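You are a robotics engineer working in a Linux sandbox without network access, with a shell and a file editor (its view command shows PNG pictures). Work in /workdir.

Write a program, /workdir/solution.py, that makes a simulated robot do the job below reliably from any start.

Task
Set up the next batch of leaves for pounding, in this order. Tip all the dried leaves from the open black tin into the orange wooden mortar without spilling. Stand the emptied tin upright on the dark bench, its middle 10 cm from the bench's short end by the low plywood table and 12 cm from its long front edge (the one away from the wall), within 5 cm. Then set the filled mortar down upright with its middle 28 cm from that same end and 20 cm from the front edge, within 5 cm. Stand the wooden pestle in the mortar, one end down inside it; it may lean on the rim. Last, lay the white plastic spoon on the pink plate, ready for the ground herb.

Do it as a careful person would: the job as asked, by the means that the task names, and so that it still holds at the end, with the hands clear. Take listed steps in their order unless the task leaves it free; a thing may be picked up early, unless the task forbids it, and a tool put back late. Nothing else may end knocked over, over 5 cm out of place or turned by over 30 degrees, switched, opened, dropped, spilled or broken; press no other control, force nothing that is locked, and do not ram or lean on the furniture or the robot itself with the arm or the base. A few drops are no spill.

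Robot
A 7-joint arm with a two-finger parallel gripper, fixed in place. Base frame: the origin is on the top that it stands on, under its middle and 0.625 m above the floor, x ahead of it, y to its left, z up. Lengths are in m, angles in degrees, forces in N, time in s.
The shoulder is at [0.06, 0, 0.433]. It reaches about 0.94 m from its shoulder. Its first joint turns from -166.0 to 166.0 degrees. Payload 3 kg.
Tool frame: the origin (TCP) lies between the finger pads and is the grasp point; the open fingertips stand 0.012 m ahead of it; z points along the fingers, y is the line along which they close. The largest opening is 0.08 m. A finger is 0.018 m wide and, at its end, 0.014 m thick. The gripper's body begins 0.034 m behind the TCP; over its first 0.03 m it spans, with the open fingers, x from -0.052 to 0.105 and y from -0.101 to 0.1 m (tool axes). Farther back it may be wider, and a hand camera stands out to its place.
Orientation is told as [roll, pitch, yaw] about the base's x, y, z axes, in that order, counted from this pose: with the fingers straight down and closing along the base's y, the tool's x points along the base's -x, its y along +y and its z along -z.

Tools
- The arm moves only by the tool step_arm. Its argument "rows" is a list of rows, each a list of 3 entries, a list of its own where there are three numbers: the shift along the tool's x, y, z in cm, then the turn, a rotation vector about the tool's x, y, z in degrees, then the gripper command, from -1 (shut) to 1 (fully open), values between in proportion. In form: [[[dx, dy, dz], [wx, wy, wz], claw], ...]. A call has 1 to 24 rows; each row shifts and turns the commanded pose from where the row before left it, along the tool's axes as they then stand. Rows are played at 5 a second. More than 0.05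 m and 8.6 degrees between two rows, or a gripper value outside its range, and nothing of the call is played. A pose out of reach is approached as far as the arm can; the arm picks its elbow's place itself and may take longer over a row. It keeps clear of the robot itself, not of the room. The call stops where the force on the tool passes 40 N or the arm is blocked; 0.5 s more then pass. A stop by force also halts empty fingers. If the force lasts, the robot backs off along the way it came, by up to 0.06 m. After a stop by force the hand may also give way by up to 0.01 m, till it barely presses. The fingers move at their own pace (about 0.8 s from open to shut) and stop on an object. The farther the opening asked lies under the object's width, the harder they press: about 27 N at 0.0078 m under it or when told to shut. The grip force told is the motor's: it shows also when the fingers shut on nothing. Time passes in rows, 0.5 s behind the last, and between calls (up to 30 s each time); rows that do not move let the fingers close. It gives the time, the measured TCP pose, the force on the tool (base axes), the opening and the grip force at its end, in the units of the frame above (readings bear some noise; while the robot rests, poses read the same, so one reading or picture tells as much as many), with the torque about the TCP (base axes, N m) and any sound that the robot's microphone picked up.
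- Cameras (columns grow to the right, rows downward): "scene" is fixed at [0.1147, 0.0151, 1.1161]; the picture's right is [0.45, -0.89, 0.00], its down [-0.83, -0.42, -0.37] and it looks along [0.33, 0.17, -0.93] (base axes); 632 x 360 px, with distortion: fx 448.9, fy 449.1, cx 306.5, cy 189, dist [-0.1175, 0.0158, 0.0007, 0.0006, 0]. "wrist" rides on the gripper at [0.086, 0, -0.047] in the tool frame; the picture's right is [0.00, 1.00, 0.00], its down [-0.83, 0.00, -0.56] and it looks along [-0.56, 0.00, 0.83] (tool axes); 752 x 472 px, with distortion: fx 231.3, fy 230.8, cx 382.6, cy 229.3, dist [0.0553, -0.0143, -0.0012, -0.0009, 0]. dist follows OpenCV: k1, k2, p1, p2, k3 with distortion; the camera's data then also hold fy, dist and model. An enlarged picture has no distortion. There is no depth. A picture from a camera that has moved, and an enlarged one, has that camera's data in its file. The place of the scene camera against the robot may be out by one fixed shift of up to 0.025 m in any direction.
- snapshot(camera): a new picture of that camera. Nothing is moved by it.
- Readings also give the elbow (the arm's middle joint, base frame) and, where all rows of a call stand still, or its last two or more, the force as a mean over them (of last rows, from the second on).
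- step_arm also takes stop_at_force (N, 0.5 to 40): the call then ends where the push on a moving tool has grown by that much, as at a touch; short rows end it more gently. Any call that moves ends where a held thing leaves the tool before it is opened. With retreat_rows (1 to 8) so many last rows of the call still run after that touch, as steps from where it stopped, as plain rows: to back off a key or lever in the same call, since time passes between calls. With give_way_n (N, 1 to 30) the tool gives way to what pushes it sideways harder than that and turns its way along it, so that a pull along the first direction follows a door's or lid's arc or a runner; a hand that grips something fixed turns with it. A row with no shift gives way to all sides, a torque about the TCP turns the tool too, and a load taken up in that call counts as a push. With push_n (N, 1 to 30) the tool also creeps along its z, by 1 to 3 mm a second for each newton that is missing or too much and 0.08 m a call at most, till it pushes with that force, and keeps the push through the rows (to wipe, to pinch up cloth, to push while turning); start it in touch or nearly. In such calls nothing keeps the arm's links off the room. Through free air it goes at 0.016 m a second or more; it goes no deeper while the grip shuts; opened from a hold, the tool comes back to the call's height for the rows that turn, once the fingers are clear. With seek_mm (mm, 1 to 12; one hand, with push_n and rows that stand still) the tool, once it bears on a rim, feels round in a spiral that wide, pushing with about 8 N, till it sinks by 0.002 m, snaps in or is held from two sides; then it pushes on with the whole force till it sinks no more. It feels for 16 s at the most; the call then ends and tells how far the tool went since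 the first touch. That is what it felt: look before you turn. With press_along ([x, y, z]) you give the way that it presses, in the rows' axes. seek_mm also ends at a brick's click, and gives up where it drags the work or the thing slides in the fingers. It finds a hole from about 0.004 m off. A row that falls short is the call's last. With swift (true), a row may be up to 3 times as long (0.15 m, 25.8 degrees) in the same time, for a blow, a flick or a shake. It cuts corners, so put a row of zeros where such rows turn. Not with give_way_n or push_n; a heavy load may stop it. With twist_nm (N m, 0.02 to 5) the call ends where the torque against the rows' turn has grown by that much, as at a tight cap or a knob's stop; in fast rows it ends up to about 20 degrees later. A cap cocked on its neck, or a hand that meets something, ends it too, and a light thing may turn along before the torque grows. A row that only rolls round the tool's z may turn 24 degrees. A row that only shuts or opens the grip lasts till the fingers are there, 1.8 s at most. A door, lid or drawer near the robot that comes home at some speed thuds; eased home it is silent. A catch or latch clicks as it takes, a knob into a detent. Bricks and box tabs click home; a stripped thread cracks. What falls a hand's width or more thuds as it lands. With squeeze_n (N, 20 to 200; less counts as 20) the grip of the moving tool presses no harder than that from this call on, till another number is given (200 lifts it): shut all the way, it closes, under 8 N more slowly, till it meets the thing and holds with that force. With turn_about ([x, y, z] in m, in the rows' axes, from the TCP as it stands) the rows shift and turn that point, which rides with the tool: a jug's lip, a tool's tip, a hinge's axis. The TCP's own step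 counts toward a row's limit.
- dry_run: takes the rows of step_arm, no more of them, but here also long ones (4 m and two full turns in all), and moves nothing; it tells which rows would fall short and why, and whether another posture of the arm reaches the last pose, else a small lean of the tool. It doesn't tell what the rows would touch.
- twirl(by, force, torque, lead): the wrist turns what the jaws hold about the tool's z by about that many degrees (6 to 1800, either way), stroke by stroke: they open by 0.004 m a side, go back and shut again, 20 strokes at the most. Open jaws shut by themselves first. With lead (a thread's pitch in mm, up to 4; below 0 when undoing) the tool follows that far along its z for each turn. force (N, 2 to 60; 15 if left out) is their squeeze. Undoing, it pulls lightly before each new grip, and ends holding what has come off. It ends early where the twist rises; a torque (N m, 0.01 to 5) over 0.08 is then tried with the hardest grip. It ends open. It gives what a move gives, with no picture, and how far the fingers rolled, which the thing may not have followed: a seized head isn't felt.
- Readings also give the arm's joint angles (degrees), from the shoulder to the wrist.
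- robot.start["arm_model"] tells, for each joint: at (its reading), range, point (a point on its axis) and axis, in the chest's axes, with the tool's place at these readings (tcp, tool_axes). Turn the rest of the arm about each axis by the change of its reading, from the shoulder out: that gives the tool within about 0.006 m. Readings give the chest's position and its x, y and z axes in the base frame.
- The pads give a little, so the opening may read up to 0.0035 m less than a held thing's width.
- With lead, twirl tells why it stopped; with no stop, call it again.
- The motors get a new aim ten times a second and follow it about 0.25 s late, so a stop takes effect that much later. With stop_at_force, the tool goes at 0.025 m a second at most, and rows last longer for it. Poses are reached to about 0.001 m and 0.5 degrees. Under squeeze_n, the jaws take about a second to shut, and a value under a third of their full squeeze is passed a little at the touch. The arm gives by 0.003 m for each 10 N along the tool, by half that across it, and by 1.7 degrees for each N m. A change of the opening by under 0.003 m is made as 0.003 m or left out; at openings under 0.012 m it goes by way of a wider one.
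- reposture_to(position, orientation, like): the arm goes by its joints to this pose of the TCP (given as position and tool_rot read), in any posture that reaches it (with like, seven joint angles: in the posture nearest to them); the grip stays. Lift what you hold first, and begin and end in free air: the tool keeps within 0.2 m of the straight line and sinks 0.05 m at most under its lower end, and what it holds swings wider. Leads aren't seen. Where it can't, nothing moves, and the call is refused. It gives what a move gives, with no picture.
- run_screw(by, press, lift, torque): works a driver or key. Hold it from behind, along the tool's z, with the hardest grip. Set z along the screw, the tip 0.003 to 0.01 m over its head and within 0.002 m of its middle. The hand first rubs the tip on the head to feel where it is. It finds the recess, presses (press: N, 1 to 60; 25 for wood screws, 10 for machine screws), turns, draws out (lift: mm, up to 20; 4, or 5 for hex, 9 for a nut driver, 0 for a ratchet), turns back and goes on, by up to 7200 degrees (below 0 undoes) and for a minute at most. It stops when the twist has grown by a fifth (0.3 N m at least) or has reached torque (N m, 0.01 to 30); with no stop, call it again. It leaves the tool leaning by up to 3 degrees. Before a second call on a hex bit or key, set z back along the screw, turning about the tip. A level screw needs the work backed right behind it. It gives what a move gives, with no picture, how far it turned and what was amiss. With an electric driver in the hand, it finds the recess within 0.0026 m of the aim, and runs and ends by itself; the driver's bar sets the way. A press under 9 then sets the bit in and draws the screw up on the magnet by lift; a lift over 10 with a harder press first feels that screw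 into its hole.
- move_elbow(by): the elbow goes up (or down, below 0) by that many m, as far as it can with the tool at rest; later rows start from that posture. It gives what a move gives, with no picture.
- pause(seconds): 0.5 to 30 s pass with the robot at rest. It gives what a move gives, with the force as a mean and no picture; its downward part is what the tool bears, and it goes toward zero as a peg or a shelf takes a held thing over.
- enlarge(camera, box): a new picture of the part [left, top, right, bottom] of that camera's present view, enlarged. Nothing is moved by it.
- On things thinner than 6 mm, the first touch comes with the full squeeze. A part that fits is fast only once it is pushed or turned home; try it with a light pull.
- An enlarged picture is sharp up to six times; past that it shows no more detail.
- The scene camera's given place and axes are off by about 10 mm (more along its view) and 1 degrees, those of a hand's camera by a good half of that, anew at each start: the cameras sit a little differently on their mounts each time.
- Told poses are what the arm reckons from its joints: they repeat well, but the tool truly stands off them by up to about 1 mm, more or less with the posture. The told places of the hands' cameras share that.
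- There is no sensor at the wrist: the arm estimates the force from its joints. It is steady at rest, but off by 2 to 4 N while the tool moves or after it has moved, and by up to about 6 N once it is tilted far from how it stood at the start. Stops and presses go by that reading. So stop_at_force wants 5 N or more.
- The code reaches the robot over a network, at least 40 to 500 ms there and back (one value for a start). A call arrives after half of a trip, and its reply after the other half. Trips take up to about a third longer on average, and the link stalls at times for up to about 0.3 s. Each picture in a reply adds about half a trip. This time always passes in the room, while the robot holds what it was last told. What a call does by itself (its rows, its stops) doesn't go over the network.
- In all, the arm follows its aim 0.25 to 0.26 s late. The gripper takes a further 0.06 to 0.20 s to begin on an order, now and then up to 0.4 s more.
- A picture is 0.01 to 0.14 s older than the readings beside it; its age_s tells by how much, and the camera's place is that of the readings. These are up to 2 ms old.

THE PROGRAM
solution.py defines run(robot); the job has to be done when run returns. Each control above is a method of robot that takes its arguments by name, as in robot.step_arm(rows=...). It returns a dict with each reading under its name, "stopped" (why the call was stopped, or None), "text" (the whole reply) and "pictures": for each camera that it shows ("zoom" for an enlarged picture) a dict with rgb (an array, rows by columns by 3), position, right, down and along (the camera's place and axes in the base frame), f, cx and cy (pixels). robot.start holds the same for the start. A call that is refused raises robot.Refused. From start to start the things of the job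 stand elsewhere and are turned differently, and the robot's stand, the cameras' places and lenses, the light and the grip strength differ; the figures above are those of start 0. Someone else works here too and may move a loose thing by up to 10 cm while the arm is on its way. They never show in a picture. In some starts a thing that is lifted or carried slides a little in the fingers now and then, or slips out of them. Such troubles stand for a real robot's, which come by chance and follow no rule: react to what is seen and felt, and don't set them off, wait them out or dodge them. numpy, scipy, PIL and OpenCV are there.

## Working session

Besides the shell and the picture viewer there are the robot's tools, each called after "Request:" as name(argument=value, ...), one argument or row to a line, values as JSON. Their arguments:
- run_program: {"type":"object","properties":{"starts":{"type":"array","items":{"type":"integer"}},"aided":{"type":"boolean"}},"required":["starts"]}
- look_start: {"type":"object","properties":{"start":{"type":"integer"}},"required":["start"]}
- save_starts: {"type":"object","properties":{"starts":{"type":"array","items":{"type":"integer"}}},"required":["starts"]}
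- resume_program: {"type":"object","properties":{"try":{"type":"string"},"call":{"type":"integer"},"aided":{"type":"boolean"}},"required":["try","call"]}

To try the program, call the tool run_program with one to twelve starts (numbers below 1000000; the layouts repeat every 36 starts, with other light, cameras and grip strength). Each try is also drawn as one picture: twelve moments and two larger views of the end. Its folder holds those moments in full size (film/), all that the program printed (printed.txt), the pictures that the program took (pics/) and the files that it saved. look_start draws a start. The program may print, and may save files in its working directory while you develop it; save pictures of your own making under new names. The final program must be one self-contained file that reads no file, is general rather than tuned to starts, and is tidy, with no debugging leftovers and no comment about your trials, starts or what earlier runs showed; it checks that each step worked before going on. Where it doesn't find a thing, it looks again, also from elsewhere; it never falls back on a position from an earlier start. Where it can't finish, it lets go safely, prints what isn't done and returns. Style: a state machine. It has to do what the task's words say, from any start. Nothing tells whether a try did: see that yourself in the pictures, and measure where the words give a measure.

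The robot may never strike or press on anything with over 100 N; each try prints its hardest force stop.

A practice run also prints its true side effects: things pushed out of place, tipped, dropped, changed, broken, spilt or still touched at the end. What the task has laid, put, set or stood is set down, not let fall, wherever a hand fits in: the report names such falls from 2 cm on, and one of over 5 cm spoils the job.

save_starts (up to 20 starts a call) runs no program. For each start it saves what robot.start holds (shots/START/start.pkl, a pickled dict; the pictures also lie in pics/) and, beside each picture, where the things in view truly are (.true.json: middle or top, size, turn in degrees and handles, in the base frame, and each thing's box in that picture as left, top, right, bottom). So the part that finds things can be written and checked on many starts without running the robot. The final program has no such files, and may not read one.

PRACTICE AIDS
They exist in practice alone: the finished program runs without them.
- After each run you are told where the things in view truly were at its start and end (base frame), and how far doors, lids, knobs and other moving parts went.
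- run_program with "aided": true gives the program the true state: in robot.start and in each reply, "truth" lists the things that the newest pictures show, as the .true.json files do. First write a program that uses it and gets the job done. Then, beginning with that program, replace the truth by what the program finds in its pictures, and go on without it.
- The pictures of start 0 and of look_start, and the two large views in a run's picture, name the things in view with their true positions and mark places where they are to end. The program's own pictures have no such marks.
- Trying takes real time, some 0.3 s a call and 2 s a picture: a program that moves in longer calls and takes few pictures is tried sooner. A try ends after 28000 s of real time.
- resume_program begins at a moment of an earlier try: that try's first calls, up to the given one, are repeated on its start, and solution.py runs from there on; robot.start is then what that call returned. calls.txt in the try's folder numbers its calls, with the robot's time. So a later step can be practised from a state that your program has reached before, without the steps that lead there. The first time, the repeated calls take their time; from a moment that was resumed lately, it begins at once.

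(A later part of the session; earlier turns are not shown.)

```bash
cd /workdir; cat src/40_view.py src/50_find.py
```

```text
# ---------------------------------------------------------------- the hand camera

class View:
    """A picture of the hand camera. The mount corrects its told place; blinds are balls that hide what is behind."""

    def __init__(self, picture, mount, blinds):
        axes = Rotation.from_matrix(np.transpose([picture["right"], picture["down"], picture["along"]]))
        self.told = frame(picture["position"], axes.as_matrix())
        self.pose = self.told @ mount
        self.picture, self.mount, self.blinds = picture, mount, blinds
        self.rgb = cv2.GaussianBlur(picture["rgb"].astype(np.float32), (0, 0), 0.6)

    def past(self, balls):
        """The same view, with what lies behind these balls hidden too."""
        return View(self.picture, self.mount, np.vstack([self.blinds, balls]))

    def project(self, points):
        """Columns and rows of the points; far outside the picture where they can't be seen."""
        lens = self.picture
        k1, k2, p1, p2, k3 = lens["dist"]
        sight = points - self.pose[:3, 3]
        x, y, z = np.moveaxis(sight @ self.pose[:3, :3], -1, 0)
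        x, y = x / np.maximum(z, 1e-6), y / np.maximum(z, 1e-6)
        r2 = x * x + y * y
        bulge = 1 + r2 * (k1 + r2 * (k2 + r2 * k3))
        columns = lens["cx"] + lens["f"] * (x * bulge + 2 * p1 * x * y + p2 * (r2 + 2 * x * x))
        rows = lens["cy"] + lens["fy"] * (y * bulge + 2 * p2 * x * y + p1 * (r2 + 2 * y * y))
        middles = self.blinds[:, :3] - self.pose[:3, 3]
        grazing = np.sqrt(np.maximum(np.sum(middles ** 2, 1) - self.blinds[:, 3] ** 2, 0))
        depths = np.linalg.norm(sight, axis=-1, keepdims=True)
        hidden = ((sight @ middles.T > grazing * depths) & (depths > grazing)).any(-1)
        return np.where((r2 < 3) & ~hidden, [columns, rows], -9).astype(np.float32)

    def colours(self, points):
        """The colours at a table of points, NaN where they can't be seen."""
        return cv2.remap(self.rgb, *self.project(points), cv2.INTER_LINEAR, borderValue=(np.nan,) * 3)


def level_grid(corner, size, step):
    """Points of a level square: rows run along y, columns along x."""
    x, y = np.meshgrid(np.arange(0, size, step), np.arange(0, size, step))
    return corner + np.stack([x, y, 0 * x], -1)


def landmarks(view):
    """Rays (camera's axes) and descriptors of features, taken from the picture as if it looked straight down."""
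    corner, step = np.array([-1.5, -1.5, -1.0]), 1 / 300
    grey = view.colours(view.pose[:3, 3] + level_grid(corner, 3, step)).mean(-1)
    seen = cv2.erode(np.isfinite(grey).astype(np.uint8), np.ones((15, 15)))
    grey = np.sqrt(255 * np.nan_to_num(grey, nan=80)).astype(np.uint8)
    points, descriptors = cv2.SIFT_create(contrastThreshold=0.012, enable_precise_upscale=True).detectAndCompute(grey, seen)
    rays = corner + step * np.array([[*point.pt, 0] for point in points])
    return unit(rays) @ view.pose[:3, :3], descriptors


def calibrate(views):
    """The camera's true mount, and the height at which most features lie, from those that views share."""
    marks = [landmarks(view) for view in views]
    pairs, rays = [], []
    for a, b in combinations(range(len(views)), 2):
        for best, second in cv2.BFMatcher().knnMatch(marks[a][1], marks[b][1], k=2):
            if best.distance < 0.75 * second.distance:
                pairs.append((a, b))
                rays.append((marks[a][0][best.queryIdx], marks[b][0][best.trainIdx]))
    if len(views) < 4 or len(pairs) < 150:
        raise Trouble("the views share too few features to calibrate the camera")
    told, rays = np.array([view.told for view in views])[np.array(pairs)], np.array(rays)

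    def mount(values):
        return frame(values[:3], Rotation.from_rotvec(values[3:]).as_matrix())

    def sights(values):
        poses = told @ mount(values)
        first, second = np.einsum("nkij,nkj->kni", poses[..., :3, :3], rays)
        return poses[:, 0, :3, 3], poses[:, 1, :3, 3] - poses[:, 0, :3, 3], first, second

    def misses(values):
        _, base, first, second = sights(values)
        normals = np.cross(base, first), np.cross(base, second)
        return np.sum(normals[0] * second, 1) / np.sqrt(np.sum(normals[0] ** 2 + normals[1] ** 2, 1))

    values = np.zeros(6)
    for spread in (0.02, 0.008, 0.004, 0.002, 0.001):
        kept = np.abs(misses(values)) < 4 * spread
        values = least_squares(lambda trial: np.r_[misses(trial)[kept], 0.05 * trial], values,
                               loss="cauchy", f_scale=spread, x_scale=0.01).x
    origins, base, first, second = (part[kept] for part in sights(values))
    across = np.cross(first, second)
    heights = origins[:, 2] + first[:, 2] * np.sum(np.cross(base, second) * across, 1) / np.sum(across ** 2, 1)
    near = np.abs(heights[:, None] - heights) < 0.004
    level = near[np.argmax(near.sum(1))]
    return mount(values), np.median(heights[level])


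# ---------------------------------------------------------------- finding things by their outlines

def brightness(rgb):
    return np.log(rgb.mean(-1) + 10)


def darkness(rgb):
    return -brightness(rgb)


def whiteness(rgb):
    return np.log(rgb.min(-1) + 10)


def warmth(rgb):
    return (rgb[..., 0] - rgb[..., 2]) / (rgb.sum(-1) + 30)


def coolness(rgb):
    return -warmth(rgb)


class Outline:
    """Points on a thing's edges, in its frame, with the normals along which a tone falls off, and the fall
    that counts as faint. A thin outline is a line from which the tone falls off to both sides."""

    def __init__(self, points, normals, tone, faint, thin=False):
        self.points, self.normals, self.tone, self.faint, self.thin = points, normals, tone, faint, thin
        self.reach = np.linalg.norm(points[:, :2], axis=1).max()

    def contrast(self, inner, middle, outer):
        """From -1 to 1: how clearly the tones across an edge are as they should be."""
        fall = middle - np.maximum(inner, outer) if self.thin else inner - outer
        return fall / (np.abs(fall) + self.faint)

    def support(self, views, poses, width=0.002):
        """For each pose, the mean contrast along the outline; less where most of it is out of sight."""
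        lines = [placed(poses, self.points + side * width * self.normals) for side in (-1, 0, 1)]
        contrasts = np.hstack([self.contrast(*(self.tone(view.colours(line)) for line in lines)) for view in views])
        return np.nansum(contrasts, 1) / np.maximum(np.isfinite(contrasts).sum(1), len(self.points) / 2)

    def settle(self, views, pose):
        """The best pose nearby, and its support."""
        for step in (0.004, 0.002, 0.001, 0.0005, 0.0002):
            moves = np.array([upright([x, y, 0], np.degrees(spin / self.reach))
                              for x, y, spin in product((0, -step, step), repeat=3)])
            for _ in range(8):
                best = np.argmax(self.support(views, pose @ moves, max(step, 0.002)))
                pose = pose @ moves[best]
                if best == 0:
                    break
        return pose, self.support(views, pose[None])[0]

    def search(self, views, middle, size, yaws, step=0.002):
        """The best upright pose of a level outline within a level square, and its support."""
        grid = level_grid(middle + [-size / 2, -size / 2, self.points[0, 2]], size, step)
        cells, margin = len(grid), int(self.reach / step) + 2
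        maps = np.zeros((24, cells + 2 * margin, cells + 2 * margin), np.float32)
        for view in views:
            tones = self.tone(view.colours(grid))
            for k, way in enumerate(range(0, 360, 15)):
                inner, outer = (cv2.warpAffine(tones, np.c_[np.eye(2), side * heading(way)[:2]], tones.shape,
                                               borderValue=np.nan) for side in (1.5, -1.5))
                contrast = np.nan_to_num(self.contrast(inner, tones, outer))
                maps[k, margin:-margin, margin:-margin] += cv2.dilate(contrast, np.ones((2, 2)))
        guesses = []
        for yaw in yaws:
            spin = turn(UP, yaw).T
            total = np.zeros((cells, cells), np.float32)
            for (x, y, _), normal in zip(np.rint(self.points @ spin / step).astype(int) + margin, self.normals @ spin):
                total += maps[round(bearing(normal) / 15) % 24, y:y + cells, x:x + cells]
            guesses.append((total.max(), upright([*grid.reshape(-1, 3)[total.argmax(), :2], middle[2]], yaw)))
        guesses.sort(key=lambda guess: -guess[0])
        return max((self.settle(views, pose) for _, pose in guesses[:3]), key=lambda found: found[1])


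def contour(corners, height, spacing, closed=True):
    """Evenly spaced points along a level line, and the normals to its right."""
    corners = np.array([*corners, corners[0]] if closed else corners, float)
    lengths = np.r_[0, np.cumsum(np.linalg.norm(np.diff(corners, axis=0), axis=1))]
    marks = np.linspace(0, lengths[-1], int(lengths[-1] / spacing) + 1)
    ends = np.stack([np.interp(marks, lengths, corners[:, k]) for k in (0, 1)] + [np.full(len(marks), height)], 1)
    return (ends[1:] + ends[:-1]) / 2, unit(np.cross(np.diff(ends, axis=0), UP))


def squircle(half, power=2.0):
    """Corners, anticlockwise, of a circle, or with a higher power of a rounded square."""
    ways = np.array([heading(way)[:2] for way in range(0, 360, 3)])
    return half * ways / np.linalg.norm(ways, power, axis=1, keepdims=True)


def mirrored(*profile):
    """Corners, anticlockwise, of a shape with these half widths along its x."""
    return [(x, -half) for x, half in profile] + [(x, half) for x, half in profile[::-1]]


def joined(*contours):
    return (np.vstack(part) for part in zip(*contours))


def tin_face(across, heights):
    """Points on the side of the tin that faces its -x."""
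    across, heights = np.broadcast_arrays(across, heights)
    return np.stack([-(TIN_HALF ** 6 - across ** 6) ** (1 / 6), across, heights], -1)


def black_band(low, high, bead):
    """Contours of a black band round the tin, seen from its side: both ends, and the edge along a bright bead."""
    ends = [(tin_face(side * 0.0358, np.linspace(low, high, 6)), np.tile(side * LEFT, (6, 1))) for side in (-1, 1)]
    return *ends, (tin_face(np.linspace(-0.033, 0.033, 10), bead), np.tile(np.sign(bead - low) * UP, (10, 1)))


BENCH_CORNER = Outline(*contour([(0.5, 0), (0, 0), (0, -0.26)], 0.0, 0.008, closed=False), darkness, 0.15)
TIN_RIM = Outline(*contour(squircle(0.0366, 6), TIN_HEIGHT, 0.004), brightness, 0.1, thin=True)
TIN_SIDE = Outline(*joined(*black_band(0.006, 0.011, 0.005), *black_band(0.087, 0.091, 0.0925)), darkness, 0.15)
FALLEN_TIN = Outline(*joined(contour([(0.0565, -0.026), (0.0565, 0.026)], 0.071, 0.006, closed=False),
                             contour([(0.0355, 0.028), (0.0355, -0.028)], 0.074, 0.004, closed=False),
                             contour([(0.038, -0.035), (0.055, -0.035)], 0.063, 0.002, closed=False),
                             contour([(0.055, 0.035), (0.038, 0.035)], 0.063, 0.002, closed=False),
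                             contour([(-0.0525, -0.028), (-0.0525, 0.028)], 0.074, 0.005, closed=False),
                             contour([(-0.0565, 0.028), (-0.0565, -0.028)], 0.074, 0.005, closed=False)), brightness, 0.2)
MORTAR_RIM = Outline(*joined(contour(squircle(MORTAR_RADIUS + 0.001), MORTAR_HEIGHT - 0.002, 0.007),
                             contour(squircle(MORTAR_MOUTH)[::-1], MORTAR_HEIGHT - 0.001, 0.006)), warmth, 0.06)
PESTLE = Outline(*contour(mirrored((-0.099, 0.004), (-0.096, 0.012), (-0.088, 0.017), (-0.06, 0.0175), (0.0, 0.0158),
                                   (0.088, 0.0155), (0.096, 0.012), (0.099, 0.004)), 0.0, 0.005), warmth, 0.1)
PESTLE_TOP = Outline(*contour(squircle(0.0168), 0.0, 0.003), warmth, 0.1)
SPOON = Outline(*contour(mirrored((-0.0675, 0.0024), (0.0, 0.004), (0.012, 0.0055), (0.025, 0.012), (0.036, 0.0158),
                                  (0.046, 0.0168), (0.058, 0.0142), (0.066, 0.008), (0.0685, 0.002)), 0.004, 0.004),
                whiteness, 0.15)
SPOON_ON_PINK = Outline(SPOON.points, SPOON.normals, coolness, 0.02)
PLATE = Outline(*contour(squircle(PLATE_RADIUS, 2.7), PLATE_HEIGHT, 0.008), warmth, 0.04)

# How each thing may show: its outline, the support that counts, the turns to try, the outline's height over
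# the bench, and the thing's frame in the outline's.
Look = namedtuple("Look", "outline least yaws rest inside", defaults=(0.0, np.eye(4)))
ON_ITS_SIDE = frame([-TIN_HEIGHT / 2, 0, TIN_HALF], turn(LEFT, 90))
LAID_SPOON = Look(SPOON_ON_PINK, 0.55, range(0, 360, 5), PLATE_FLOOR)
LOOKS = {
    "tin": [Look(TIN_RIM, 0.28, range(0, 90, 6)), Look(FALLEN_TIN, 0.57, range(0, 360, 5), inside=ON_ITS_SIDE)],
    "mortar": [Look(MORTAR_RIM, 0.3, [0])],
    "pestle": [Look(PESTLE, 0.48, range(0, 360, 4), PESTLE_RADIUS)],
    "spoon": [Look(SPOON, 0.62, range(0, 360, 5)), LAID_SPOON],
    "plate": [Look(PLATE, 0.47, range(0, 90, 10))],
}


def leafy_points(view, middle, radius):
    """The points of a level disc, 2 mm apart, at which leaves show."""
    points = level_grid(middle - [radius, radius, 0], 2 * radius, 0.002)
    red, green, blue = np.moveaxis(view.colours(points), -1, 0)
    leafy = (green - blue > 0.08 * (red + green + blue + 30)) & (green > 0.88 * red)
    return points[leafy & (np.linalg.norm(points - middle, axis=-1) < radius)]


def facing(view, middle, along):
    """A frame at this point, with its x along that way and its z toward the camera."""
    across = unit(np.cross(view.pose[:3, 3] - middle, along))
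    return frame(middle, np.c_[along, across, np.cross(along, across)])


def pestle_on(foot, toward, lean):
    """The pestle with its thick end at this point, leaning from the vertical toward a bearing."""
    return frame(foot, turn(UP, toward) @ turn(LEFT, lean - 90)) @ frame(PESTLE_HALF * AHEAD)


def standing_pestle(view, mortar):
    """The pose of the pestle if it leans in the mortar, else None."""
    poses = [pestle_on(placed(mortar, MORTAR_FLOOR * UP) + off * heading(toward), toward, lean)
             for toward, lean, off in product(range(0, 360, 4), range(12, 37, 4), (-0.02, -0.01, 0.0))]
    supports = PESTLE.support([view], np.array([facing(view, pose[:3, 3], pose[:3, 0]) for pose in poses]), 0.003)
    return poses[np.argmax(supports)] if supports.max() > 0.32 else None


def slid(grip, x, z, degrees):
    """A grip after the thing has slid between the pads and turned on them."""
    return grip @ frame([x, 0, z], turn(LEFT, degrees))


def follow_pestle(view, tool, grip):
    """The hand's grip on the pestle as it is now, by where its thin end shows."""
    grips = [shifted(slid(grip, 0, 0, spin), along * AHEAD)
             for spin, along in product(range(-40, 41, 2), np.arange(-0.01, 0.035, 0.002))]
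    tops = placed(tool @ np.linalg.inv(grips), np.array([[PESTLE_HALF - 0.015, 0, 0]]))[:, 0]
    supports = PESTLE_TOP.support([view], np.array([facing(view, top, tool[:3, 1]) for top in tops]), 0.001)
    return grips[np.argmax(supports)] if supports.max() > 0.35 else grip


def tin_print(view, tin, blur):
    """The pattern on the tin's near side, freed of the lighting."""
    points = tin_face(np.arange(-0.03, 0.03, 0.0006), np.arange(0.0, 0.097, 0.0006)[:, None])
    tones = np.nan_to_num(brightness(view.colours(placed(tin, points))), nan=4.0)
    pattern = (cv2.GaussianBlur(tones, (0, 0), blur) - cv2.GaussianBlur(tones, (0, 0), 2 * blur)).ravel()
    return pattern / (np.abs(pattern) + 0.15)


def follow_tin(view, tool, grip, first_view, first_place):
    """The hand's grip on the tin as it is now, by how its print has moved since it was gripped."""
    def seen(trial, blur):
        return tin_print(view, tool @ np.linalg.inv(trial), blur)

    wanted = tin_print(first_view, first_place, 4)
    trials = [slid(grip, *amounts) for amounts in product(0.004 * np.arange(-3, 4), (-0.005, 0, 0.005), (-8, 0, 8))]
    best = max(trials, key=lambda trial: np.corrcoef(seen(trial, 4), wanted)[0, 1])
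    nudges = np.diag([0.0003, 0.0003, 0.3])
    for blur in (4, 2, 1.2):
        wanted = tin_print(first_view, first_place, blur)
        for _ in range(6):
            now = seen(best, blur)
            weights = 1 / np.hypot(0.15, wanted - now)
            rates = np.array([seen(slid(best, *nudge), blur) - seen(slid(best, *-nudge), blur) for nudge in nudges]) / 2
            best = slid(best, *np.linalg.lstsq((rates * weights).T, (wanted - now) * weights, rcond=None)[0] @ nudges)
    return best if np.corrcoef(now, wanted)[0, 1] > 0.35 else grip
```

```bash
cd /workdir; cat src/55_scout.py src/60_moves.py
```

```text
# ---------------------------------------------------------------- looking about

# Hand poses (position, yaw, lean) that show the bench ahead of the robot from many sides.
SURVEY = [([0.47, 0.22, 0.52], 0, -10), ([0.50, 0.28, 0.44], 90, -34), ([0.56, 0.14, 0.42], 170, -10),
          ([0.50, 0.10, 0.42], 90, 15), ([0.50, 0.30, 0.44], -60, -10), ([0.56, 0.22, 0.42], 0, -55),
          ([0.36, 0.40, 0.44], 0, -20), ([0.62, 0.34, 0.44], 40, 0)]
WHOLE_BENCH, NEARBY, LOOK_HEIGHT = 0.9, 0.44, 0.34


def camera_at(point, pose):
    """The tool turned as in this pose, with the hand camera at the point."""
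    return shifted(pose, point - placed(pose, CAMERA))


class Scout:
    """Takes the hand camera to where it can see, and enters what it finds in the room."""

    def __init__(self, robot, arm, pilot, room):
        self.robot, self.arm, self.pilot, self.room = robot, arm, pilot, room
        self.mount = np.eye(4)
        self.view = None

    def look(self):
        picture = self.robot.snapshot(camera="wrist")["pictures"]["wrist"]
        self.view = View(picture, self.mount, placed_balls(self.arm.pose, finger_balls(self.arm.gap)))
        return self.view

    def look_from(self, poses):
        routes = [Route({"look": [pose]}, angle(self.arm.pose, pose) / 900) for pose in poses]
        self.pilot.begin(self.pilot.choose(routes, self.room))
        return self.look()

    def look_down(self, point):
        poses = [camera_at([*point[:2], self.room.bench[2, 3] + LOOK_HEIGHT], tool_pose(ORIGIN, yaw, -20))
                 for yaw in range(-90, 181, 30)]
        return self.look_from(poses)

    def look_around(self):
        """Views from the survey's poses, as far as they can be taken; after trouble from a little aside."""
        for position, yaw, lean in SURVEY:
            aside = 0.1 * self.pilot.variety * self.pilot.chance.uniform([-1, -1, 0], 1)
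            try:
                yield self.look_from([tool_pose(position + aside, yaw, lean)])
            except Trouble:
                if self.arm.stopped:
                    raise

    def survey(self):
        """Measure the camera's mount, then find the bench and roughly where the things are."""
        views = list(self.look_around())
        self.mount, height = calibrate(views)
        views = [View(view.picture, self.mount, view.blinds) for view in views]
        middle = np.array([0.3, 0.5, height - CLOTH])
        bench, support = BENCH_CORNER.search(views, middle, 1.2, range(-30, 31), 0.003)
        if support < 0.35:
            raise Trouble("the bench's corner was not found")
        self.room.bench = bench
        for name in LOOKS:
            place = self.search(LOOKS[name], views)
            if place is not None:
                self.room.places[name] = place

    def search(self, looks, views, near=None):
        """The pose of a thing in the views, near a pose or anywhere on the bench; None if it doesn't show."""
        middle = placed(self.room.bench, [0.35, -0.39, 0]) if near is None else near[:3, 3]
        for look in looks:
            place, support = look.outline.search(views, np.array([*middle[:2], self.room.bench[2, 3] + look.rest]),
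                                                 WHOLE_BENCH if near is None else NEARBY, look.yaws)
            if support > look.least:
                return place @ look.inside
        return None

    def guesses(self, name):
        """Where a thing may be: where it was last, then wherever it shows from the survey's poses."""
        if name in self.room.places:
            yield self.room.places[name]
        for view in self.look_around():
            place = self.search(LOOKS[name], [view])
            if place is not None:
                yield place

    def locate(self, name):
        """Find a thing and measure it from straight above."""
        for guess in self.guesses(name):
            for _ in range(3):
                place = self.search(LOOKS[name], [self.look_down(guess[:3, 3])], guess)
                if place is None:
                    break
                self.room.places[name] = place
                if distance(place, guess) < 0.03:
                    return place
                guess = place
        raise Trouble(f"the {name} was not found")

    def glance(self, name):
        """Bring a thing's place up to date, from the last view if it shows there."""
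        place = self.search(LOOKS[name], [self.view], self.room.places.get(name))
        self.room.places[name] = self.locate(name) if place is None else place

    def still_there(self, name):
        """Whether a new view shows the thing where it was measured."""
        view, place = self.look(), self.room.places[name]
        if name == "tin" and is_upright(place) and view.pose[2, 3] < place[2, 3] + TIN_HEIGHT:
            return TIN_SIDE.support([view], place[None])[0] > 0.42
        for look in LOOKS[name]:
            expected = place @ np.linalg.inv(look.inside)
            seen, support = look.outline.settle([view], expected)
            if support > 0.8 * look.least and distance(seen, expected) < 0.008 and (name == "mortar" or angle(seen, expected) < 8):
                return True
        return False


# ---------------------------------------------------------------- grips and routes

# How each thing is handled: the opening, the widths that the shut fingers may read, how far back along
# the fingers they start, the heights over that from which they look again, and the touch that sets it down (N).
Handling = namedtuple("Handling", "opening widths standoff heights touch")
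HANDLING = {
    "tin": Handling(0.08, (0.068, 0.078), 0.06, (0.14, 0.0), 6),
    "mortar": Handling(0.05, (0.007, 0.021), 0.0, (0.135, 0.055), 10),
    "pestle": Handling(0.06, (0.025, 0.039), 0.0, (0.16, 0.06), 8),
    "spoon": Handling(0.045, (0.002, 0.038), 0.0, (0.15, 0.05), 5),
}

# A way to take a thing: its place, the tool's pose in its frame when gripping and when carrying, a handicap.
Hold = namedtuple("Hold", "place grip carried handicap")

POURING_GRIP = tool_pose([0.018 - TIN_HALF, 0, TIN_HEIGHT - 0.028], lean=60)
STEEP_GRIPS = [tool_pose([0, 0, TIN_HEIGHT - 0.024], lean=lean) for lean in (0, 20)]
TIN_LIP = np.array([0.0332, -0.0332, TIN_HEIGHT])
MORTAR_SAG = 4.5
PESTLE_LEAN = 17.0
OVER_THINGS, OVER_PESTLE = 0.14, 0.24


def pouring_holds(tin):
    return [Hold(tin @ upright(ORIGIN, side), POURING_GRIP, POURING_GRIP, 0.0) for side in range(0, 360, 90)]


def tin_holds(tin):
    """From the side or from above; a tin that has fallen over, from the side that is up."""
    if not is_upright(tin):
        return [Hold(tin, grip, grip, 0.3 * number)
                for number, grip in enumerate((POURING_GRIP, POURING_GRIP @ upright(ORIGIN, 180)))]
    return pouring_holds(tin) + [Hold(tin @ upright(ORIGIN, side), grip, grip, 0.3 * number)
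                                 for side, (number, grip) in product(range(0, 360, 90), enumerate(STEEP_GRIPS))]


def mortar_holds(mortar):
    """By the wall; in carrying, the hand leans against the sag."""
    holds = []
    for way, side in product(range(0, 360, 30), (90, -90)):
        grip = tool_pose([0.055, 0, MORTAR_HEIGHT - 0.028], side)
        holds.append(Hold(mortar @ upright(ORIGIN, way), grip, turned(grip, LEFT, MORTAR_SAG, grip[:3, 3]), 0.0))
    return holds


def pestle_holds(pestle):
    """Near one end, the thin one if it can be, with the camera on that side."""
    holds = []
    for end, slant in product((0, 180), (20, 10)):
        grip = tool_pose([0.043, 0, 0], 180, slant)
        holds.append(Hold(pestle @ upright(ORIGIN, end), grip, grip, end / 300 + (20 - slant) / 50))
    return holds


def spoon_holds(spoon):
    """With the fingertips on what it lies on; best at the neck, with the fingers straight down."""
    holds = []
    for (along, handicap), side, lean in product(((0.0, 0.0), (-0.022, 0.1), (-0.045, 0.25), (0.042, 0.35)),
                                                 (0, 180), (0, 15, -15, 30, -30, 45)):
        height = 0.012 * np.cos(np.radians(lean)) + 0.007 * abs(np.sin(np.radians(lean)))
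        grip = tool_pose([along, 0, height], side, lean)
        holds.append(Hold(spoon, grip, grip, handicap + abs(lean) / 120))
    return holds


def roomiest(options, gaps, count):
    """The few options (each ends in its handicap) that do best, given how much room they leave the hand."""
    ranks = np.minimum(gaps / 0.017, 1) - [option[-1] for option in options]
    return [options[k] for k in np.argsort(-ranks)[:count]]


def choose_spots(room, names):
    """Where to stand the named things: as near their goals as keeps them off the spoon and the pestle and
    leaves room to take the spoon later. Also tells whether there is such room."""
    shifts = np.array([ORIGIN] + [reach * heading(way) for reach in (0.01, 0.02, 0.028) for way in range(0, 360, 30)])
    holds = spoon_holds(room.places["spoon"])
    hands = placed(np.array([hold.place @ hold.grip for hold in holds]), np.vstack([HAND, FINGERS])[:, :3])
    lying = np.vstack([placed_balls(room.places[name], BODIES[name]) for name in ("spoon", "pestle")
                       if name in room.places and abs(room.places[name][2, 0]) < 0.5])
    spots, gaps = [], []
    for name, radius in (("tin", TIN_REACH), ("mortar", MORTAR_RADIUS)):
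        spots.append(placed(room.bench, GOALS[name] + shifts) if name in names else room.places[name][None, :3, 3])
        gaps.append(np.array([np.minimum(
            (from_post(hands, spot, radius, TIN_HEIGHT) - np.r_[HAND[:, 3], FINGERS[:, 3] - 0.005]).min(1),
            (from_post(lying[:, :3], spot, radius, TIN_HEIGHT) - lying[:, 3]).min() + 0.006) for spot in spots[-1]]))
    gap = np.minimum(gaps[0][:, None], gaps[1][None])
    costs = [np.sum(shifts[:len(places)] ** 2, 1) / 0.04 ** 2 for places in spots]
    ranks = np.minimum(gap, 0.02) / 0.012 - [hold.handicap for hold in holds] - np.add.outer(*costs)[..., None]
    tin, mortar, hold = np.unravel_index(np.argmax(ranks), ranks.shape)
    return {"tin": spots[0][tin], "mortar": spots[1][mortar]}, gap[tin, mortar, hold] > 0.006


def plate_places(plate, heap):
    """Places for the spoon, with their handicaps: on the plate's flat middle, and off the herb that lies there."""
    places = []
    for x, y, yaw in product(np.arange(-3, 4) * 0.013, np.arange(-3, 4) * 0.013, range(0, 360, 30)):
        place = plate @ upright([x, y, PLATE_FLOOR], yaw)
        balls = placed_balls(place, BODIES["spoon"])
        overhang = (np.linalg.norm(balls[:, :2] - plate[:2, 3], axis=1) + balls[:, 3]).max() - PLATE_FLAT
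        off_heap = np.linalg.norm(heap[:, None, :2] - balls[:, :2], axis=-1).min(initial=1.0)
        places.append((place, 4 * np.hypot(x, y) + 50 * max(overhang, 0) + 30 * max(0.034 - off_heap, 0)))
    return sorted(places, key=lambda option: option[1])[:48]


def spare_places(room):
    """Places for the spoon on the front of the bench, beyond both goals, with their handicaps."""
    places = [room.bench @ upright([x, y, 0], yaw)
              for x, y, yaw in product((0.46, 0.52), (-0.09, -0.15, -0.21), range(0, 360, 45))]
    gaps = room.from_things(placed(np.array(places), BODIES["spoon"][:, :3])).min(1)
    return [(place, 0.0) for place, gap in zip(places, gaps) if gap > 0.04]


def handy_places(room):
    """Places on the front of the bench, short of its goal, where the tin turns a face to the pouring hand."""
    spots = placed(room.bench, [[x, y, 0] for x, y in product((0.2, 0.26, 0.32, 0.38), (-0.08, -0.14, -0.2))])
    others = [place[:3, 3] for name, place in room.places.items() if name != "tin"]
    gaps = np.linalg.norm(spots[:, None] - others, axis=-1).min(1)
    return [(upright(spot, bearing(spot - TRUNK) + 75 + side), 5 * max(0.24 - gap, 0))
            for spot, gap in zip(spots, gaps) if gap > 0.135 for side in range(0, 360, 90)]


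def mortar_lift(room, spot):
    """The least height at which the mortar passes over what is in its way, even if it slides in the fingers."""
    way = placed(np.array(between(room.places["mortar"], upright(spot), 12)), BODIES["mortar"][:, :3])
    return next((height for height in (0.05, 0.08)
                 if room.without("mortar").from_things(way + (height - 0.025) * UP).min() > 0.03), 0.16)


def pick_routes(handling, holds, height, onward):
    """Routes that look down on a thing, take it by one of the holds, lift it, and go on as onward(start, grip) does."""
    routes = []
    for hold in holds:
        grasp, lifted = hold.place @ hold.grip, raised(hold.place @ hold.carried, height)
        high, low = (raised(backed(grasp, handling.standoff), each) for each in handling.heights)
        high = high @ frame(ORIGIN, turn(LEFT, max(np.degrees(np.arcsin(-grasp[2, 0])) - 20, 0)))
        legs = {"look": [high], "approach": between(high, low, 4), "enter": [grasp], "lift": between(grasp, lifted, 3)}
        routes += [Route({**legs, **later.legs}, hold.handicap + later.handicap, hold) for later in onward(lifted, hold.carried)]
    return routes


def risen(start, pose):
    """The start, lifted to the height of the pose if it is lower."""
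    return raised(start, max(pose[2, 3] - start[2, 3], 0))


def carry_routes(start, grip, places, height, standoff):
    """Routes that carry a thing at this height to one of the places, set it down and leave it."""
    routes = []
    for place, handicap in places:
        goal = place @ grip
        above, clear = raised(goal, height), backed(goal, standoff)
        routes += [Route({"carry": [risen(start, above), *swing], "lower": between(above, goal, 3),
                          "leave": [clear, *between(clear, raised(clear, 0.13), 2)]}, handicap, place)
                   for swing in swings(risen(start, above), above)]
    return routes


def pouring(mortar, toward, tilt):
    """The tin's pose when it is tilted over a corner, with that lip just short of the mortar's middle."""
    axes = turn(UP, toward + 45) @ turn(heading(45), tilt)
    lift = np.interp(tilt, [0, 30, 60, 90, 130, 150], [0.143, 0.12, 0.068, 0.013, 0.011, 0.015])
    lip = placed(mortar, (MORTAR_HEIGHT + lift) * UP) - 0.02 * heading(toward)
    return frame(lip - axes @ TIN_LIP, axes)


def pour_routes(start, grip, mortar):
    """Routes that bring the tin over the mortar, tilt it till the mortar shows beside it, and tip it out."""
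    routes = []
    for toward in range(45, 196, 15):
        poses = [pouring(mortar, toward, tilt) @ grip for tilt in (0, 18, 36, 55, 70, 86, 102, 118, 134, 150)]
        routes += [Route({"carry": [risen(start, poses[0]), *swing, *poses[1:4]], "tip": poses[4:]}, 0.0, toward)
                   for swing in swings(risen(start, poses[0]), poses[0])]
    return routes


def pestle_routes(start, grip, mortar, spoon):
    """Routes that bring the camera over the mortar, lower the pestle into it and lean it away from the spoon."""
    floor = placed(mortar, MORTAR_FLOOR * UP)
    routes = []
    for toward in range(0, 360, 20):
        look = camera_at(floor + 0.33 * UP, pestle_on(floor, toward, 40) @ grip)
        down, leaning = (pestle_on(floor, toward, lean) @ grip for lean in (0, PESTLE_LEAN))
        over, clear = raised(down, OVER_THINGS - MORTAR_FLOOR), backed(leaning, 0.07)
        handicap = 0.5 * max(heading(toward) @ unit(spoon[:3, 3] - mortar[:3, 3]) + 0.3, 0)
        routes += [Route({"carry": [start, *swing], "upend": between(look, over, 3), "lower": between(over, down, 2),
                          "leave": [leaning, clear, raised(clear, 0.1)]}, handicap, toward)
                   for swing in swings(start, look, 14)]
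    return routes
```

```bash
cd /workdir; cat src/70_job.py
```

```text
# ---------------------------------------------------------------- the job

STEPS = {
    "leaves": "tip the leaves into the mortar",
    "tin": "stand the tin at its place",
    "mortar": "set the mortar at its place",
    "pestle": "stand the pestle in the mortar",
    "spoon": "lay the spoon on the plate",
}
MOST_TROUBLES = 8


class Load:
    """The thing in the hand: how it was taken, the view of it then, its grip now and the height to carry it at."""

    def __init__(self, name, hold, view, height):
        self.name, self.hold, self.view, self.height = name, hold, view, height
        self.grip = hold.carried
        self.troubles = 0


class Job:
    """The state machine. Each state is a method that returns the next state, or None at the end."""

    def __init__(self, robot):
        self.robot = robot
        self.room = Room()
        self.arm = Arm(robot)
        self.pilot = Pilot(self.arm, Kinematics(robot.start), self.room)
        self.scout = Scout(robot, self.arm, self.pilot, self.room)
        self.load = None
        self.spots, self.plate_places, self.doubts = {}, [], []
        self.step, self.done, self.troubles = None, set(), Counter()
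        self.spoon_put_aside, self.tin_fetched = False, 0
        self.interrupted = None

    def run(self):
        state = self.choose_step
        while state is not None:
            try:
                state = state()
            except (Trouble, self.robot.Refused) as trouble:
                print(f"{state.__name__}: {trouble}")
                state = self.after_trouble(state)
        missing = [words for step, words in STEPS.items() if step not in self.done]
        print("Not done: " + "; ".join(missing) if missing else "The job is done.")

    def after_trouble(self, state):
        self.troubles[self.step] += 1
        self.pilot.variety = min(0.2 * (self.troubles[self.step] - 1), 0.6)
        if state == self.give_up:
            return None
        if self.troubles[self.step] > MOST_TROUBLES:
            return self.give_up
        if state != self.recover:
            self.interrupted = state
        return self.recover

    # ------------------------------------------------ states: order and recovery

    def choose_step(self):
        if self.room.bench is None:
            return self.survey
        self.step = next((step for step in STEPS if step not in self.done), None)
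        return {"leaves": self.take_tin, "tin": self.take_tin, "mortar": self.take_mortar,
                "pestle": self.take_pestle, "spoon": self.take_spoon, None: self.review}[self.step]

    def survey(self):
        self.scout.survey()
        return self.choose_step

    def review(self):
        """See that what was set down earlier still holds."""
        self.check_tin()
        self.check_pestle()
        return None

    def recover(self):
        """With a thing still in the hand, try once more, then put it back. With none, get clear and look again."""
        if self.load is not None:
            self.arm.set_gap(0)
            if self.holding():
                self.load.troubles += 1
                resumable = self.interrupted in (self.pour, self.stand_tin, self.set_mortar, self.stand_pestle, self.lay_spoon)
                return self.interrupted if resumable and self.load.troubles < 3 else self.put_back
            self.room.places[self.load.name] = upright([*self.load_pose()[:2, 3], self.load.hold.place[2, 3]])
            self.load = None
        elif self.arm.claw == -1:
            self.arm.set_gap(min(self.arm.gap + 0.03, 0.08))
        self.pilot.back_off()
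        return self.check_pestle if self.interrupted == self.stand_pestle else self.choose_step

    def put_back(self):
        place = self.load.hold.place
        self.set_down(self.carry([(place @ upright(ORIGIN, yaw), abs(yaw) / 60) for yaw in (0, -15, 15)]))
        return self.choose_step

    def give_up(self):
        """Let go of what is held where it has something under it, and get clear."""
        if self.load is not None and self.holding():
            try:
                self.put_back()
            except (Trouble, self.robot.Refused):
                floor = raised(self.arm.pose, self.room.bench[2, 3] - self.arm.pose[2, 3])
                self.arm.follow([floor], stride=0.004, stop_at_force=8)
        self.arm.set_gap(0.08)
        self.pilot.back_off()
        return None

    # ------------------------------------------------ states: the tin

    def take_tin(self):
        mortar = self.scout.locate("mortar")
        if not self.find_spots("tin", "mortar"):
            return self.put_spoon_aside
        tin = self.scout.locate("tin")
        if not self.shows_leaves(tin):
            self.pick_up("tin", self.plan_to("tin", tin_holds(tin), self.spot_places("tin"), OVER_THINGS))
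            return self.stand_tin
        plan = self.plan("tin", pouring_holds(tin), OVER_THINGS, partial(pour_routes, mortar=mortar))
        if plan.mark <= 0 or plan.mark < 0.3 and not self.troubles["leaves"]:
            return self.fetch_tin
        self.pick_up("tin", plan)
        return self.pour

    def fetch_tin(self):
        """The arm can't pour with any hold on the tin as it stands, so stand it where it can."""
        if self.tin_fetched > self.troubles["leaves"]:
            raise Trouble("there is no good route for pouring")
        self.tin_fetched += 1
        places = handy_places(self.room)
        self.pick_up("tin", self.plan_to("tin", tin_holds(self.room.places["tin"]), places, OVER_THINGS))
        self.set_down(self.carry(places))
        return self.take_tin

    def pour(self):
        toward = self.bring_to_mortar(pour_routes).choice

        def tilt(angles, twist):
            self.arm.go([pouring(self.room.places["mortar"], toward, each) @ self.load.grip for each in angles], twist=twist)

        tilt(range(55, 96, 5), 5)
        self.watch_load()
        tilt(range(95, 151, 5), 2.2)
        if self.troubles["leaves"]:
            tilt([138, 150] * 3, 6)
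        self.robot.pause(seconds=1.0)
        tilt(range(145, -1, -5), 7)
        self.watch_load()
        return self.stand_tin

    def stand_tin(self):
        self.set_down(self.carry(self.spot_places("tin")))
        return self.check_tin

    def shows_leaves(self, tin):
        return is_upright(tin) and len(leafy_points(self.scout.view, tin[:3, 3], 0.05)) > 4

    def check_tin(self):
        self.done -= {"leaves", "tin"}
        if self.shows_leaves(self.scout.locate("tin")):
            raise Trouble("there are leaves in the tin")
        self.done.add("leaves")
        self.check_goal("tin")
        return self.choose_step

    # ------------------------------------------------ states: the mortar

    def take_mortar(self):
        mortar = self.scout.locate("mortar")
        if len(leafy_points(self.scout.view, placed(mortar, 0.04 * UP), 0.04)) < 200:
            raise Trouble("the leaves are not in the mortar")
        if not self.find_spots("mortar"):
            return self.put_spoon_aside
        height = mortar_lift(self.room, self.spots["mortar"])
        self.pick_up("mortar", self.plan_to("mortar", mortar_holds(mortar), self.spot_places("mortar"), height))
        return self.set_mortar

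    def set_mortar(self):
        self.set_down(self.carry(self.spot_places("mortar")))
        return self.check_mortar

    def check_mortar(self):
        self.scout.locate("mortar")
        self.check_goal("mortar")
        return self.choose_step

    # ------------------------------------------------ states: the pestle

    def take_pestle(self):
        holds, places = pestle_holds(self.scout.locate("pestle")), self.room.places
        onward = partial(pestle_routes, mortar=places["mortar"], spoon=places["spoon"])
        self.pick_up("pestle", self.plan("pestle", holds, 0.17, onward))
        return self.stand_pestle

    def stand_pestle(self):
        route = self.bring_to_mortar(partial(pestle_routes, spoon=self.room.places["spoon"]))
        toward, floor = route.choice, placed(self.room.places["mortar"], MORTAR_FLOOR * UP)
        self.arm.go(route.legs["upend"])
        self.watch_load()
        down = pestle_on(floor, toward, 0) @ self.load.grip
        if self.arm.touch_down(down, HANDLING["pestle"].touch, OVER_THINGS - MORTAR_FLOOR) > 0.05:
            self.arm.go([raised(down, OVER_THINGS)])
            raise Trouble("the pestle did not go into the mortar")
        self.check_hold()
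        foot = placed(self.load_pose(), -PESTLE_HALF * AHEAD)
        leaning = turned(raised(self.arm.pose, 0.002), heading(toward + 90), PESTLE_LEAN, foot)
        self.arm.follow([leaning], stride=0.005, twist=2, stop_at_force=6)
        self.let_go(pestle_on(floor, toward, PESTLE_LEAN + 5), 0.08, 0.07)
        return self.check_pestle

    def check_pestle(self):
        self.done.discard("pestle")
        mortar = self.scout.locate("mortar")
        pestle = standing_pestle(self.scout.view, mortar)
        if pestle is not None:
            self.room.places["pestle"] = pestle
            self.done.add("pestle")
        self.check_goal("mortar")
        if pestle is None:
            raise Trouble("the pestle is not in the mortar")
        return self.choose_step

    # ------------------------------------------------ states: the spoon

    def find_plate(self):
        plate = self.scout.locate("plate")
        self.plate_places = plate_places(plate, leafy_points(self.scout.view, placed(plate, 0.01 * UP), PLATE_FLAT))

    def pick_up_spoon(self, places):
        holds = spoon_holds(self.scout.locate("spoon"))
        grasps = np.array([hold.place @ hold.grip for hold in holds])
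        gaps = np.min([self.room.hand_gap(frame(height * UP) @ grasps) for height in np.arange(0, 0.25, 0.04)], 0)
        self.pick_up("spoon", self.plan_to("spoon", roomiest(holds, gaps, 10), places, OVER_PESTLE))

    def put_spoon_aside(self):
        self.spoon_put_aside = True
        places = spare_places(self.room)
        self.pick_up_spoon(places)
        self.set_down(self.carry(places))
        return self.choose_step

    def take_spoon(self):
        self.find_plate()
        self.pick_up_spoon(self.plate_places)
        return self.lay_spoon

    def lay_spoon(self):
        if self.load.troubles:
            self.find_plate()
        route = self.carry(self.plate_places)
        self.check_unmoved("plate")
        self.set_down(route)
        return self.check_spoon

    def check_spoon(self):
        plate = self.scout.locate("plate")
        spoon = self.scout.search([LAID_SPOON], [self.scout.view], plate)
        if spoon is None or distance(spoon, plate) > 0.055:
            raise Trouble("the spoon is not on the plate")
        self.done.add("spoon")
        return self.choose_step

    # ------------------------------------------------ what the states share

    def find_spots(self, *names):
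        """Choose the spots for the named things. False if the spoon should first be put out of their way."""
        self.scout.glance("spoon")
        self.spots, roomy = choose_spots(self.room, names)
        return roomy or self.spoon_put_aside or "spoon" in self.done

    def spot_places(self, name):
        return [(upright(self.spots[name], yaw), 0.0) for yaw in range(0, 360, 20 if name == "tin" else 30)]

    def check_goal(self, name):
        self.done.discard(name)
        place = self.room.places[name]
        if not is_upright(place) or distance(place, self.room.bench @ frame(GOALS[name])) > GOAL_TOLERANCE:
            raise Trouble(f"the {name} does not stand at its place")
        self.done.add(name)

    def check_unmoved(self, name):
        """See in a new view that the thing is at its place, unless that doubt was raised before and unfounded."""
        place, height = self.room.places[name], self.arm.pose[2, 3]
        unfounded = any(distance(place, old) < 0.004 and abs(height - then) < 0.02 for old, then in self.doubts)
        if not (unfounded or self.scout.still_there(name)):
            self.doubts.append((place, height))
            raise Trouble(f"the {name} is not where it was")

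    def routes_to(self, start, grip, name, places, height):
        """Routes that carry a thing from a start to those of the places that leave the hand most room."""
        gaps = self.room.without(name).hand_gap(np.array([place @ grip for place, _ in places]).reshape(-1, 4, 4))
        return carry_routes(start, grip, roomiest(places, gaps, 18), height, HANDLING[name].standoff)

    def plan(self, name, holds, height, onward):
        """The plan that takes a thing by the hold that suits its onward routes best."""
        return self.pilot.choose(pick_routes(HANDLING[name], holds, height, onward), self.room.without(name))

    def plan_to(self, name, holds, places, height):
        return self.plan(name, holds, height, partial(self.routes_to, name=name, places=places, height=height))

    def pick_up(self, name, plan):
        """Take a thing as planned, watching it on the way there."""
        handling, arm = HANDLING[name], self.arm
        legs, _, hold = self.pilot.begin(plan)
        self.room.places[name], grasp = hold.place, legs["enter"][0]
        arm.set_gap(handling.opening)
        self.check_unmoved(name)
        arm.go(legs["approach"], stride=0.005, stop_at_force=12)
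        self.check_unmoved(name)
        arm.go([raised(grasp, 0.004) if name == "spoon" else grasp], stride=0.005, stop_at_force=12)
        if name == "spoon":
            arm.touch_down(grasp, handling.touch, 0.004)
            arm.go([raised(arm.pose, 0.001)])
        arm.set_gap(0)
        if not handling.widths[0] < arm.gap < handling.widths[1]:
            raise Trouble(f"the fingers did not close on the {name}")
        height = legs["lift"][-1][2, 3] - grasp[2, 3]
        self.load = Load(name, hold, self.scout.look() if name == "tin" else None, height)
        del self.room.places[name]
        arm.go(legs["lift"], stride=0.018)
        self.check_hold()

    def holding(self):
        return self.arm.gap > HANDLING[self.load.name].widths[0] / 2

    def check_hold(self):
        if not self.holding():
            raise Trouble(f"the {self.load.name} has left the fingers")

    def load_pose(self):
        return self.arm.pose @ np.linalg.inv(self.load.grip)

    def watch_load(self):
        """See that the load is still held, and how it has slid in the fingers."""
        self.check_hold()
        load = self.load
        if load.name == "tin":
            load.grip = follow_tin(self.scout.look(), self.arm.pose, load.grip, load.view, load.hold.place)
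        elif load.name == "pestle":
            load.grip = follow_pestle(self.scout.look(), self.arm.pose, load.hold.grip)

    def bring_to_mortar(self, routes):
        """Carry the load to where the mortar shows, until it shows where it is expected; the route from there."""
        last = self.room.places["mortar"]
        aims = [last] + [shifted(last, 0.09 * heading(way)) for way in (45, 135, 225, 315)]
        for _ in range(8):
            if not aims:
                break
            aim = aims.pop(0)
            route = self.pilot.onward(routes(self.arm.pose, self.load.grip, aim), self.room)
            self.arm.go(route.legs["carry"], twist=6)
            self.watch_load()
            view = self.scout.view.past(placed_balls(self.load_pose(), BODIES[self.load.name]))
            seen = self.scout.search(LOOKS["mortar"], [view], last)
            if seen is not None:
                if distance(seen, aim) < 0.009:
                    self.room.places["mortar"] = aim
                    return route
                self.room.places["mortar"] = seen
                aims.insert(0, seen)
        raise Trouble("the mortar does not show")

    def carry(self, places):
        """Carry the load to over the best of the places; the route from there."""
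        load = self.load
        route = self.pilot.onward(self.routes_to(self.arm.pose, load.grip, load.name, places, load.height), self.room)
        self.arm.go(route.legs["carry"], stride=0.025)
        self.watch_load()
        return route

    def set_down(self, route):
        handling = HANDLING[self.load.name]
        if self.arm.touch_down(route.choice @ self.load.grip, handling.touch, 0.048) > 0.045:
            raise Trouble(f"there is something under the {self.load.name}")
        self.check_hold()
        self.let_go(route.choice, min(self.arm.gap + 0.026, 0.08), handling.standoff)

    def let_go(self, place, opening, standoff):
        self.arm.set_gap(opening)
        self.room.places[self.load.name], self.load = place, None
        clear = backed(self.arm.pose, standoff)
        self.arm.go([clear, raised(clear, 0.11)], stride=0.02)


def run(robot):
    Job(robot).run()
```

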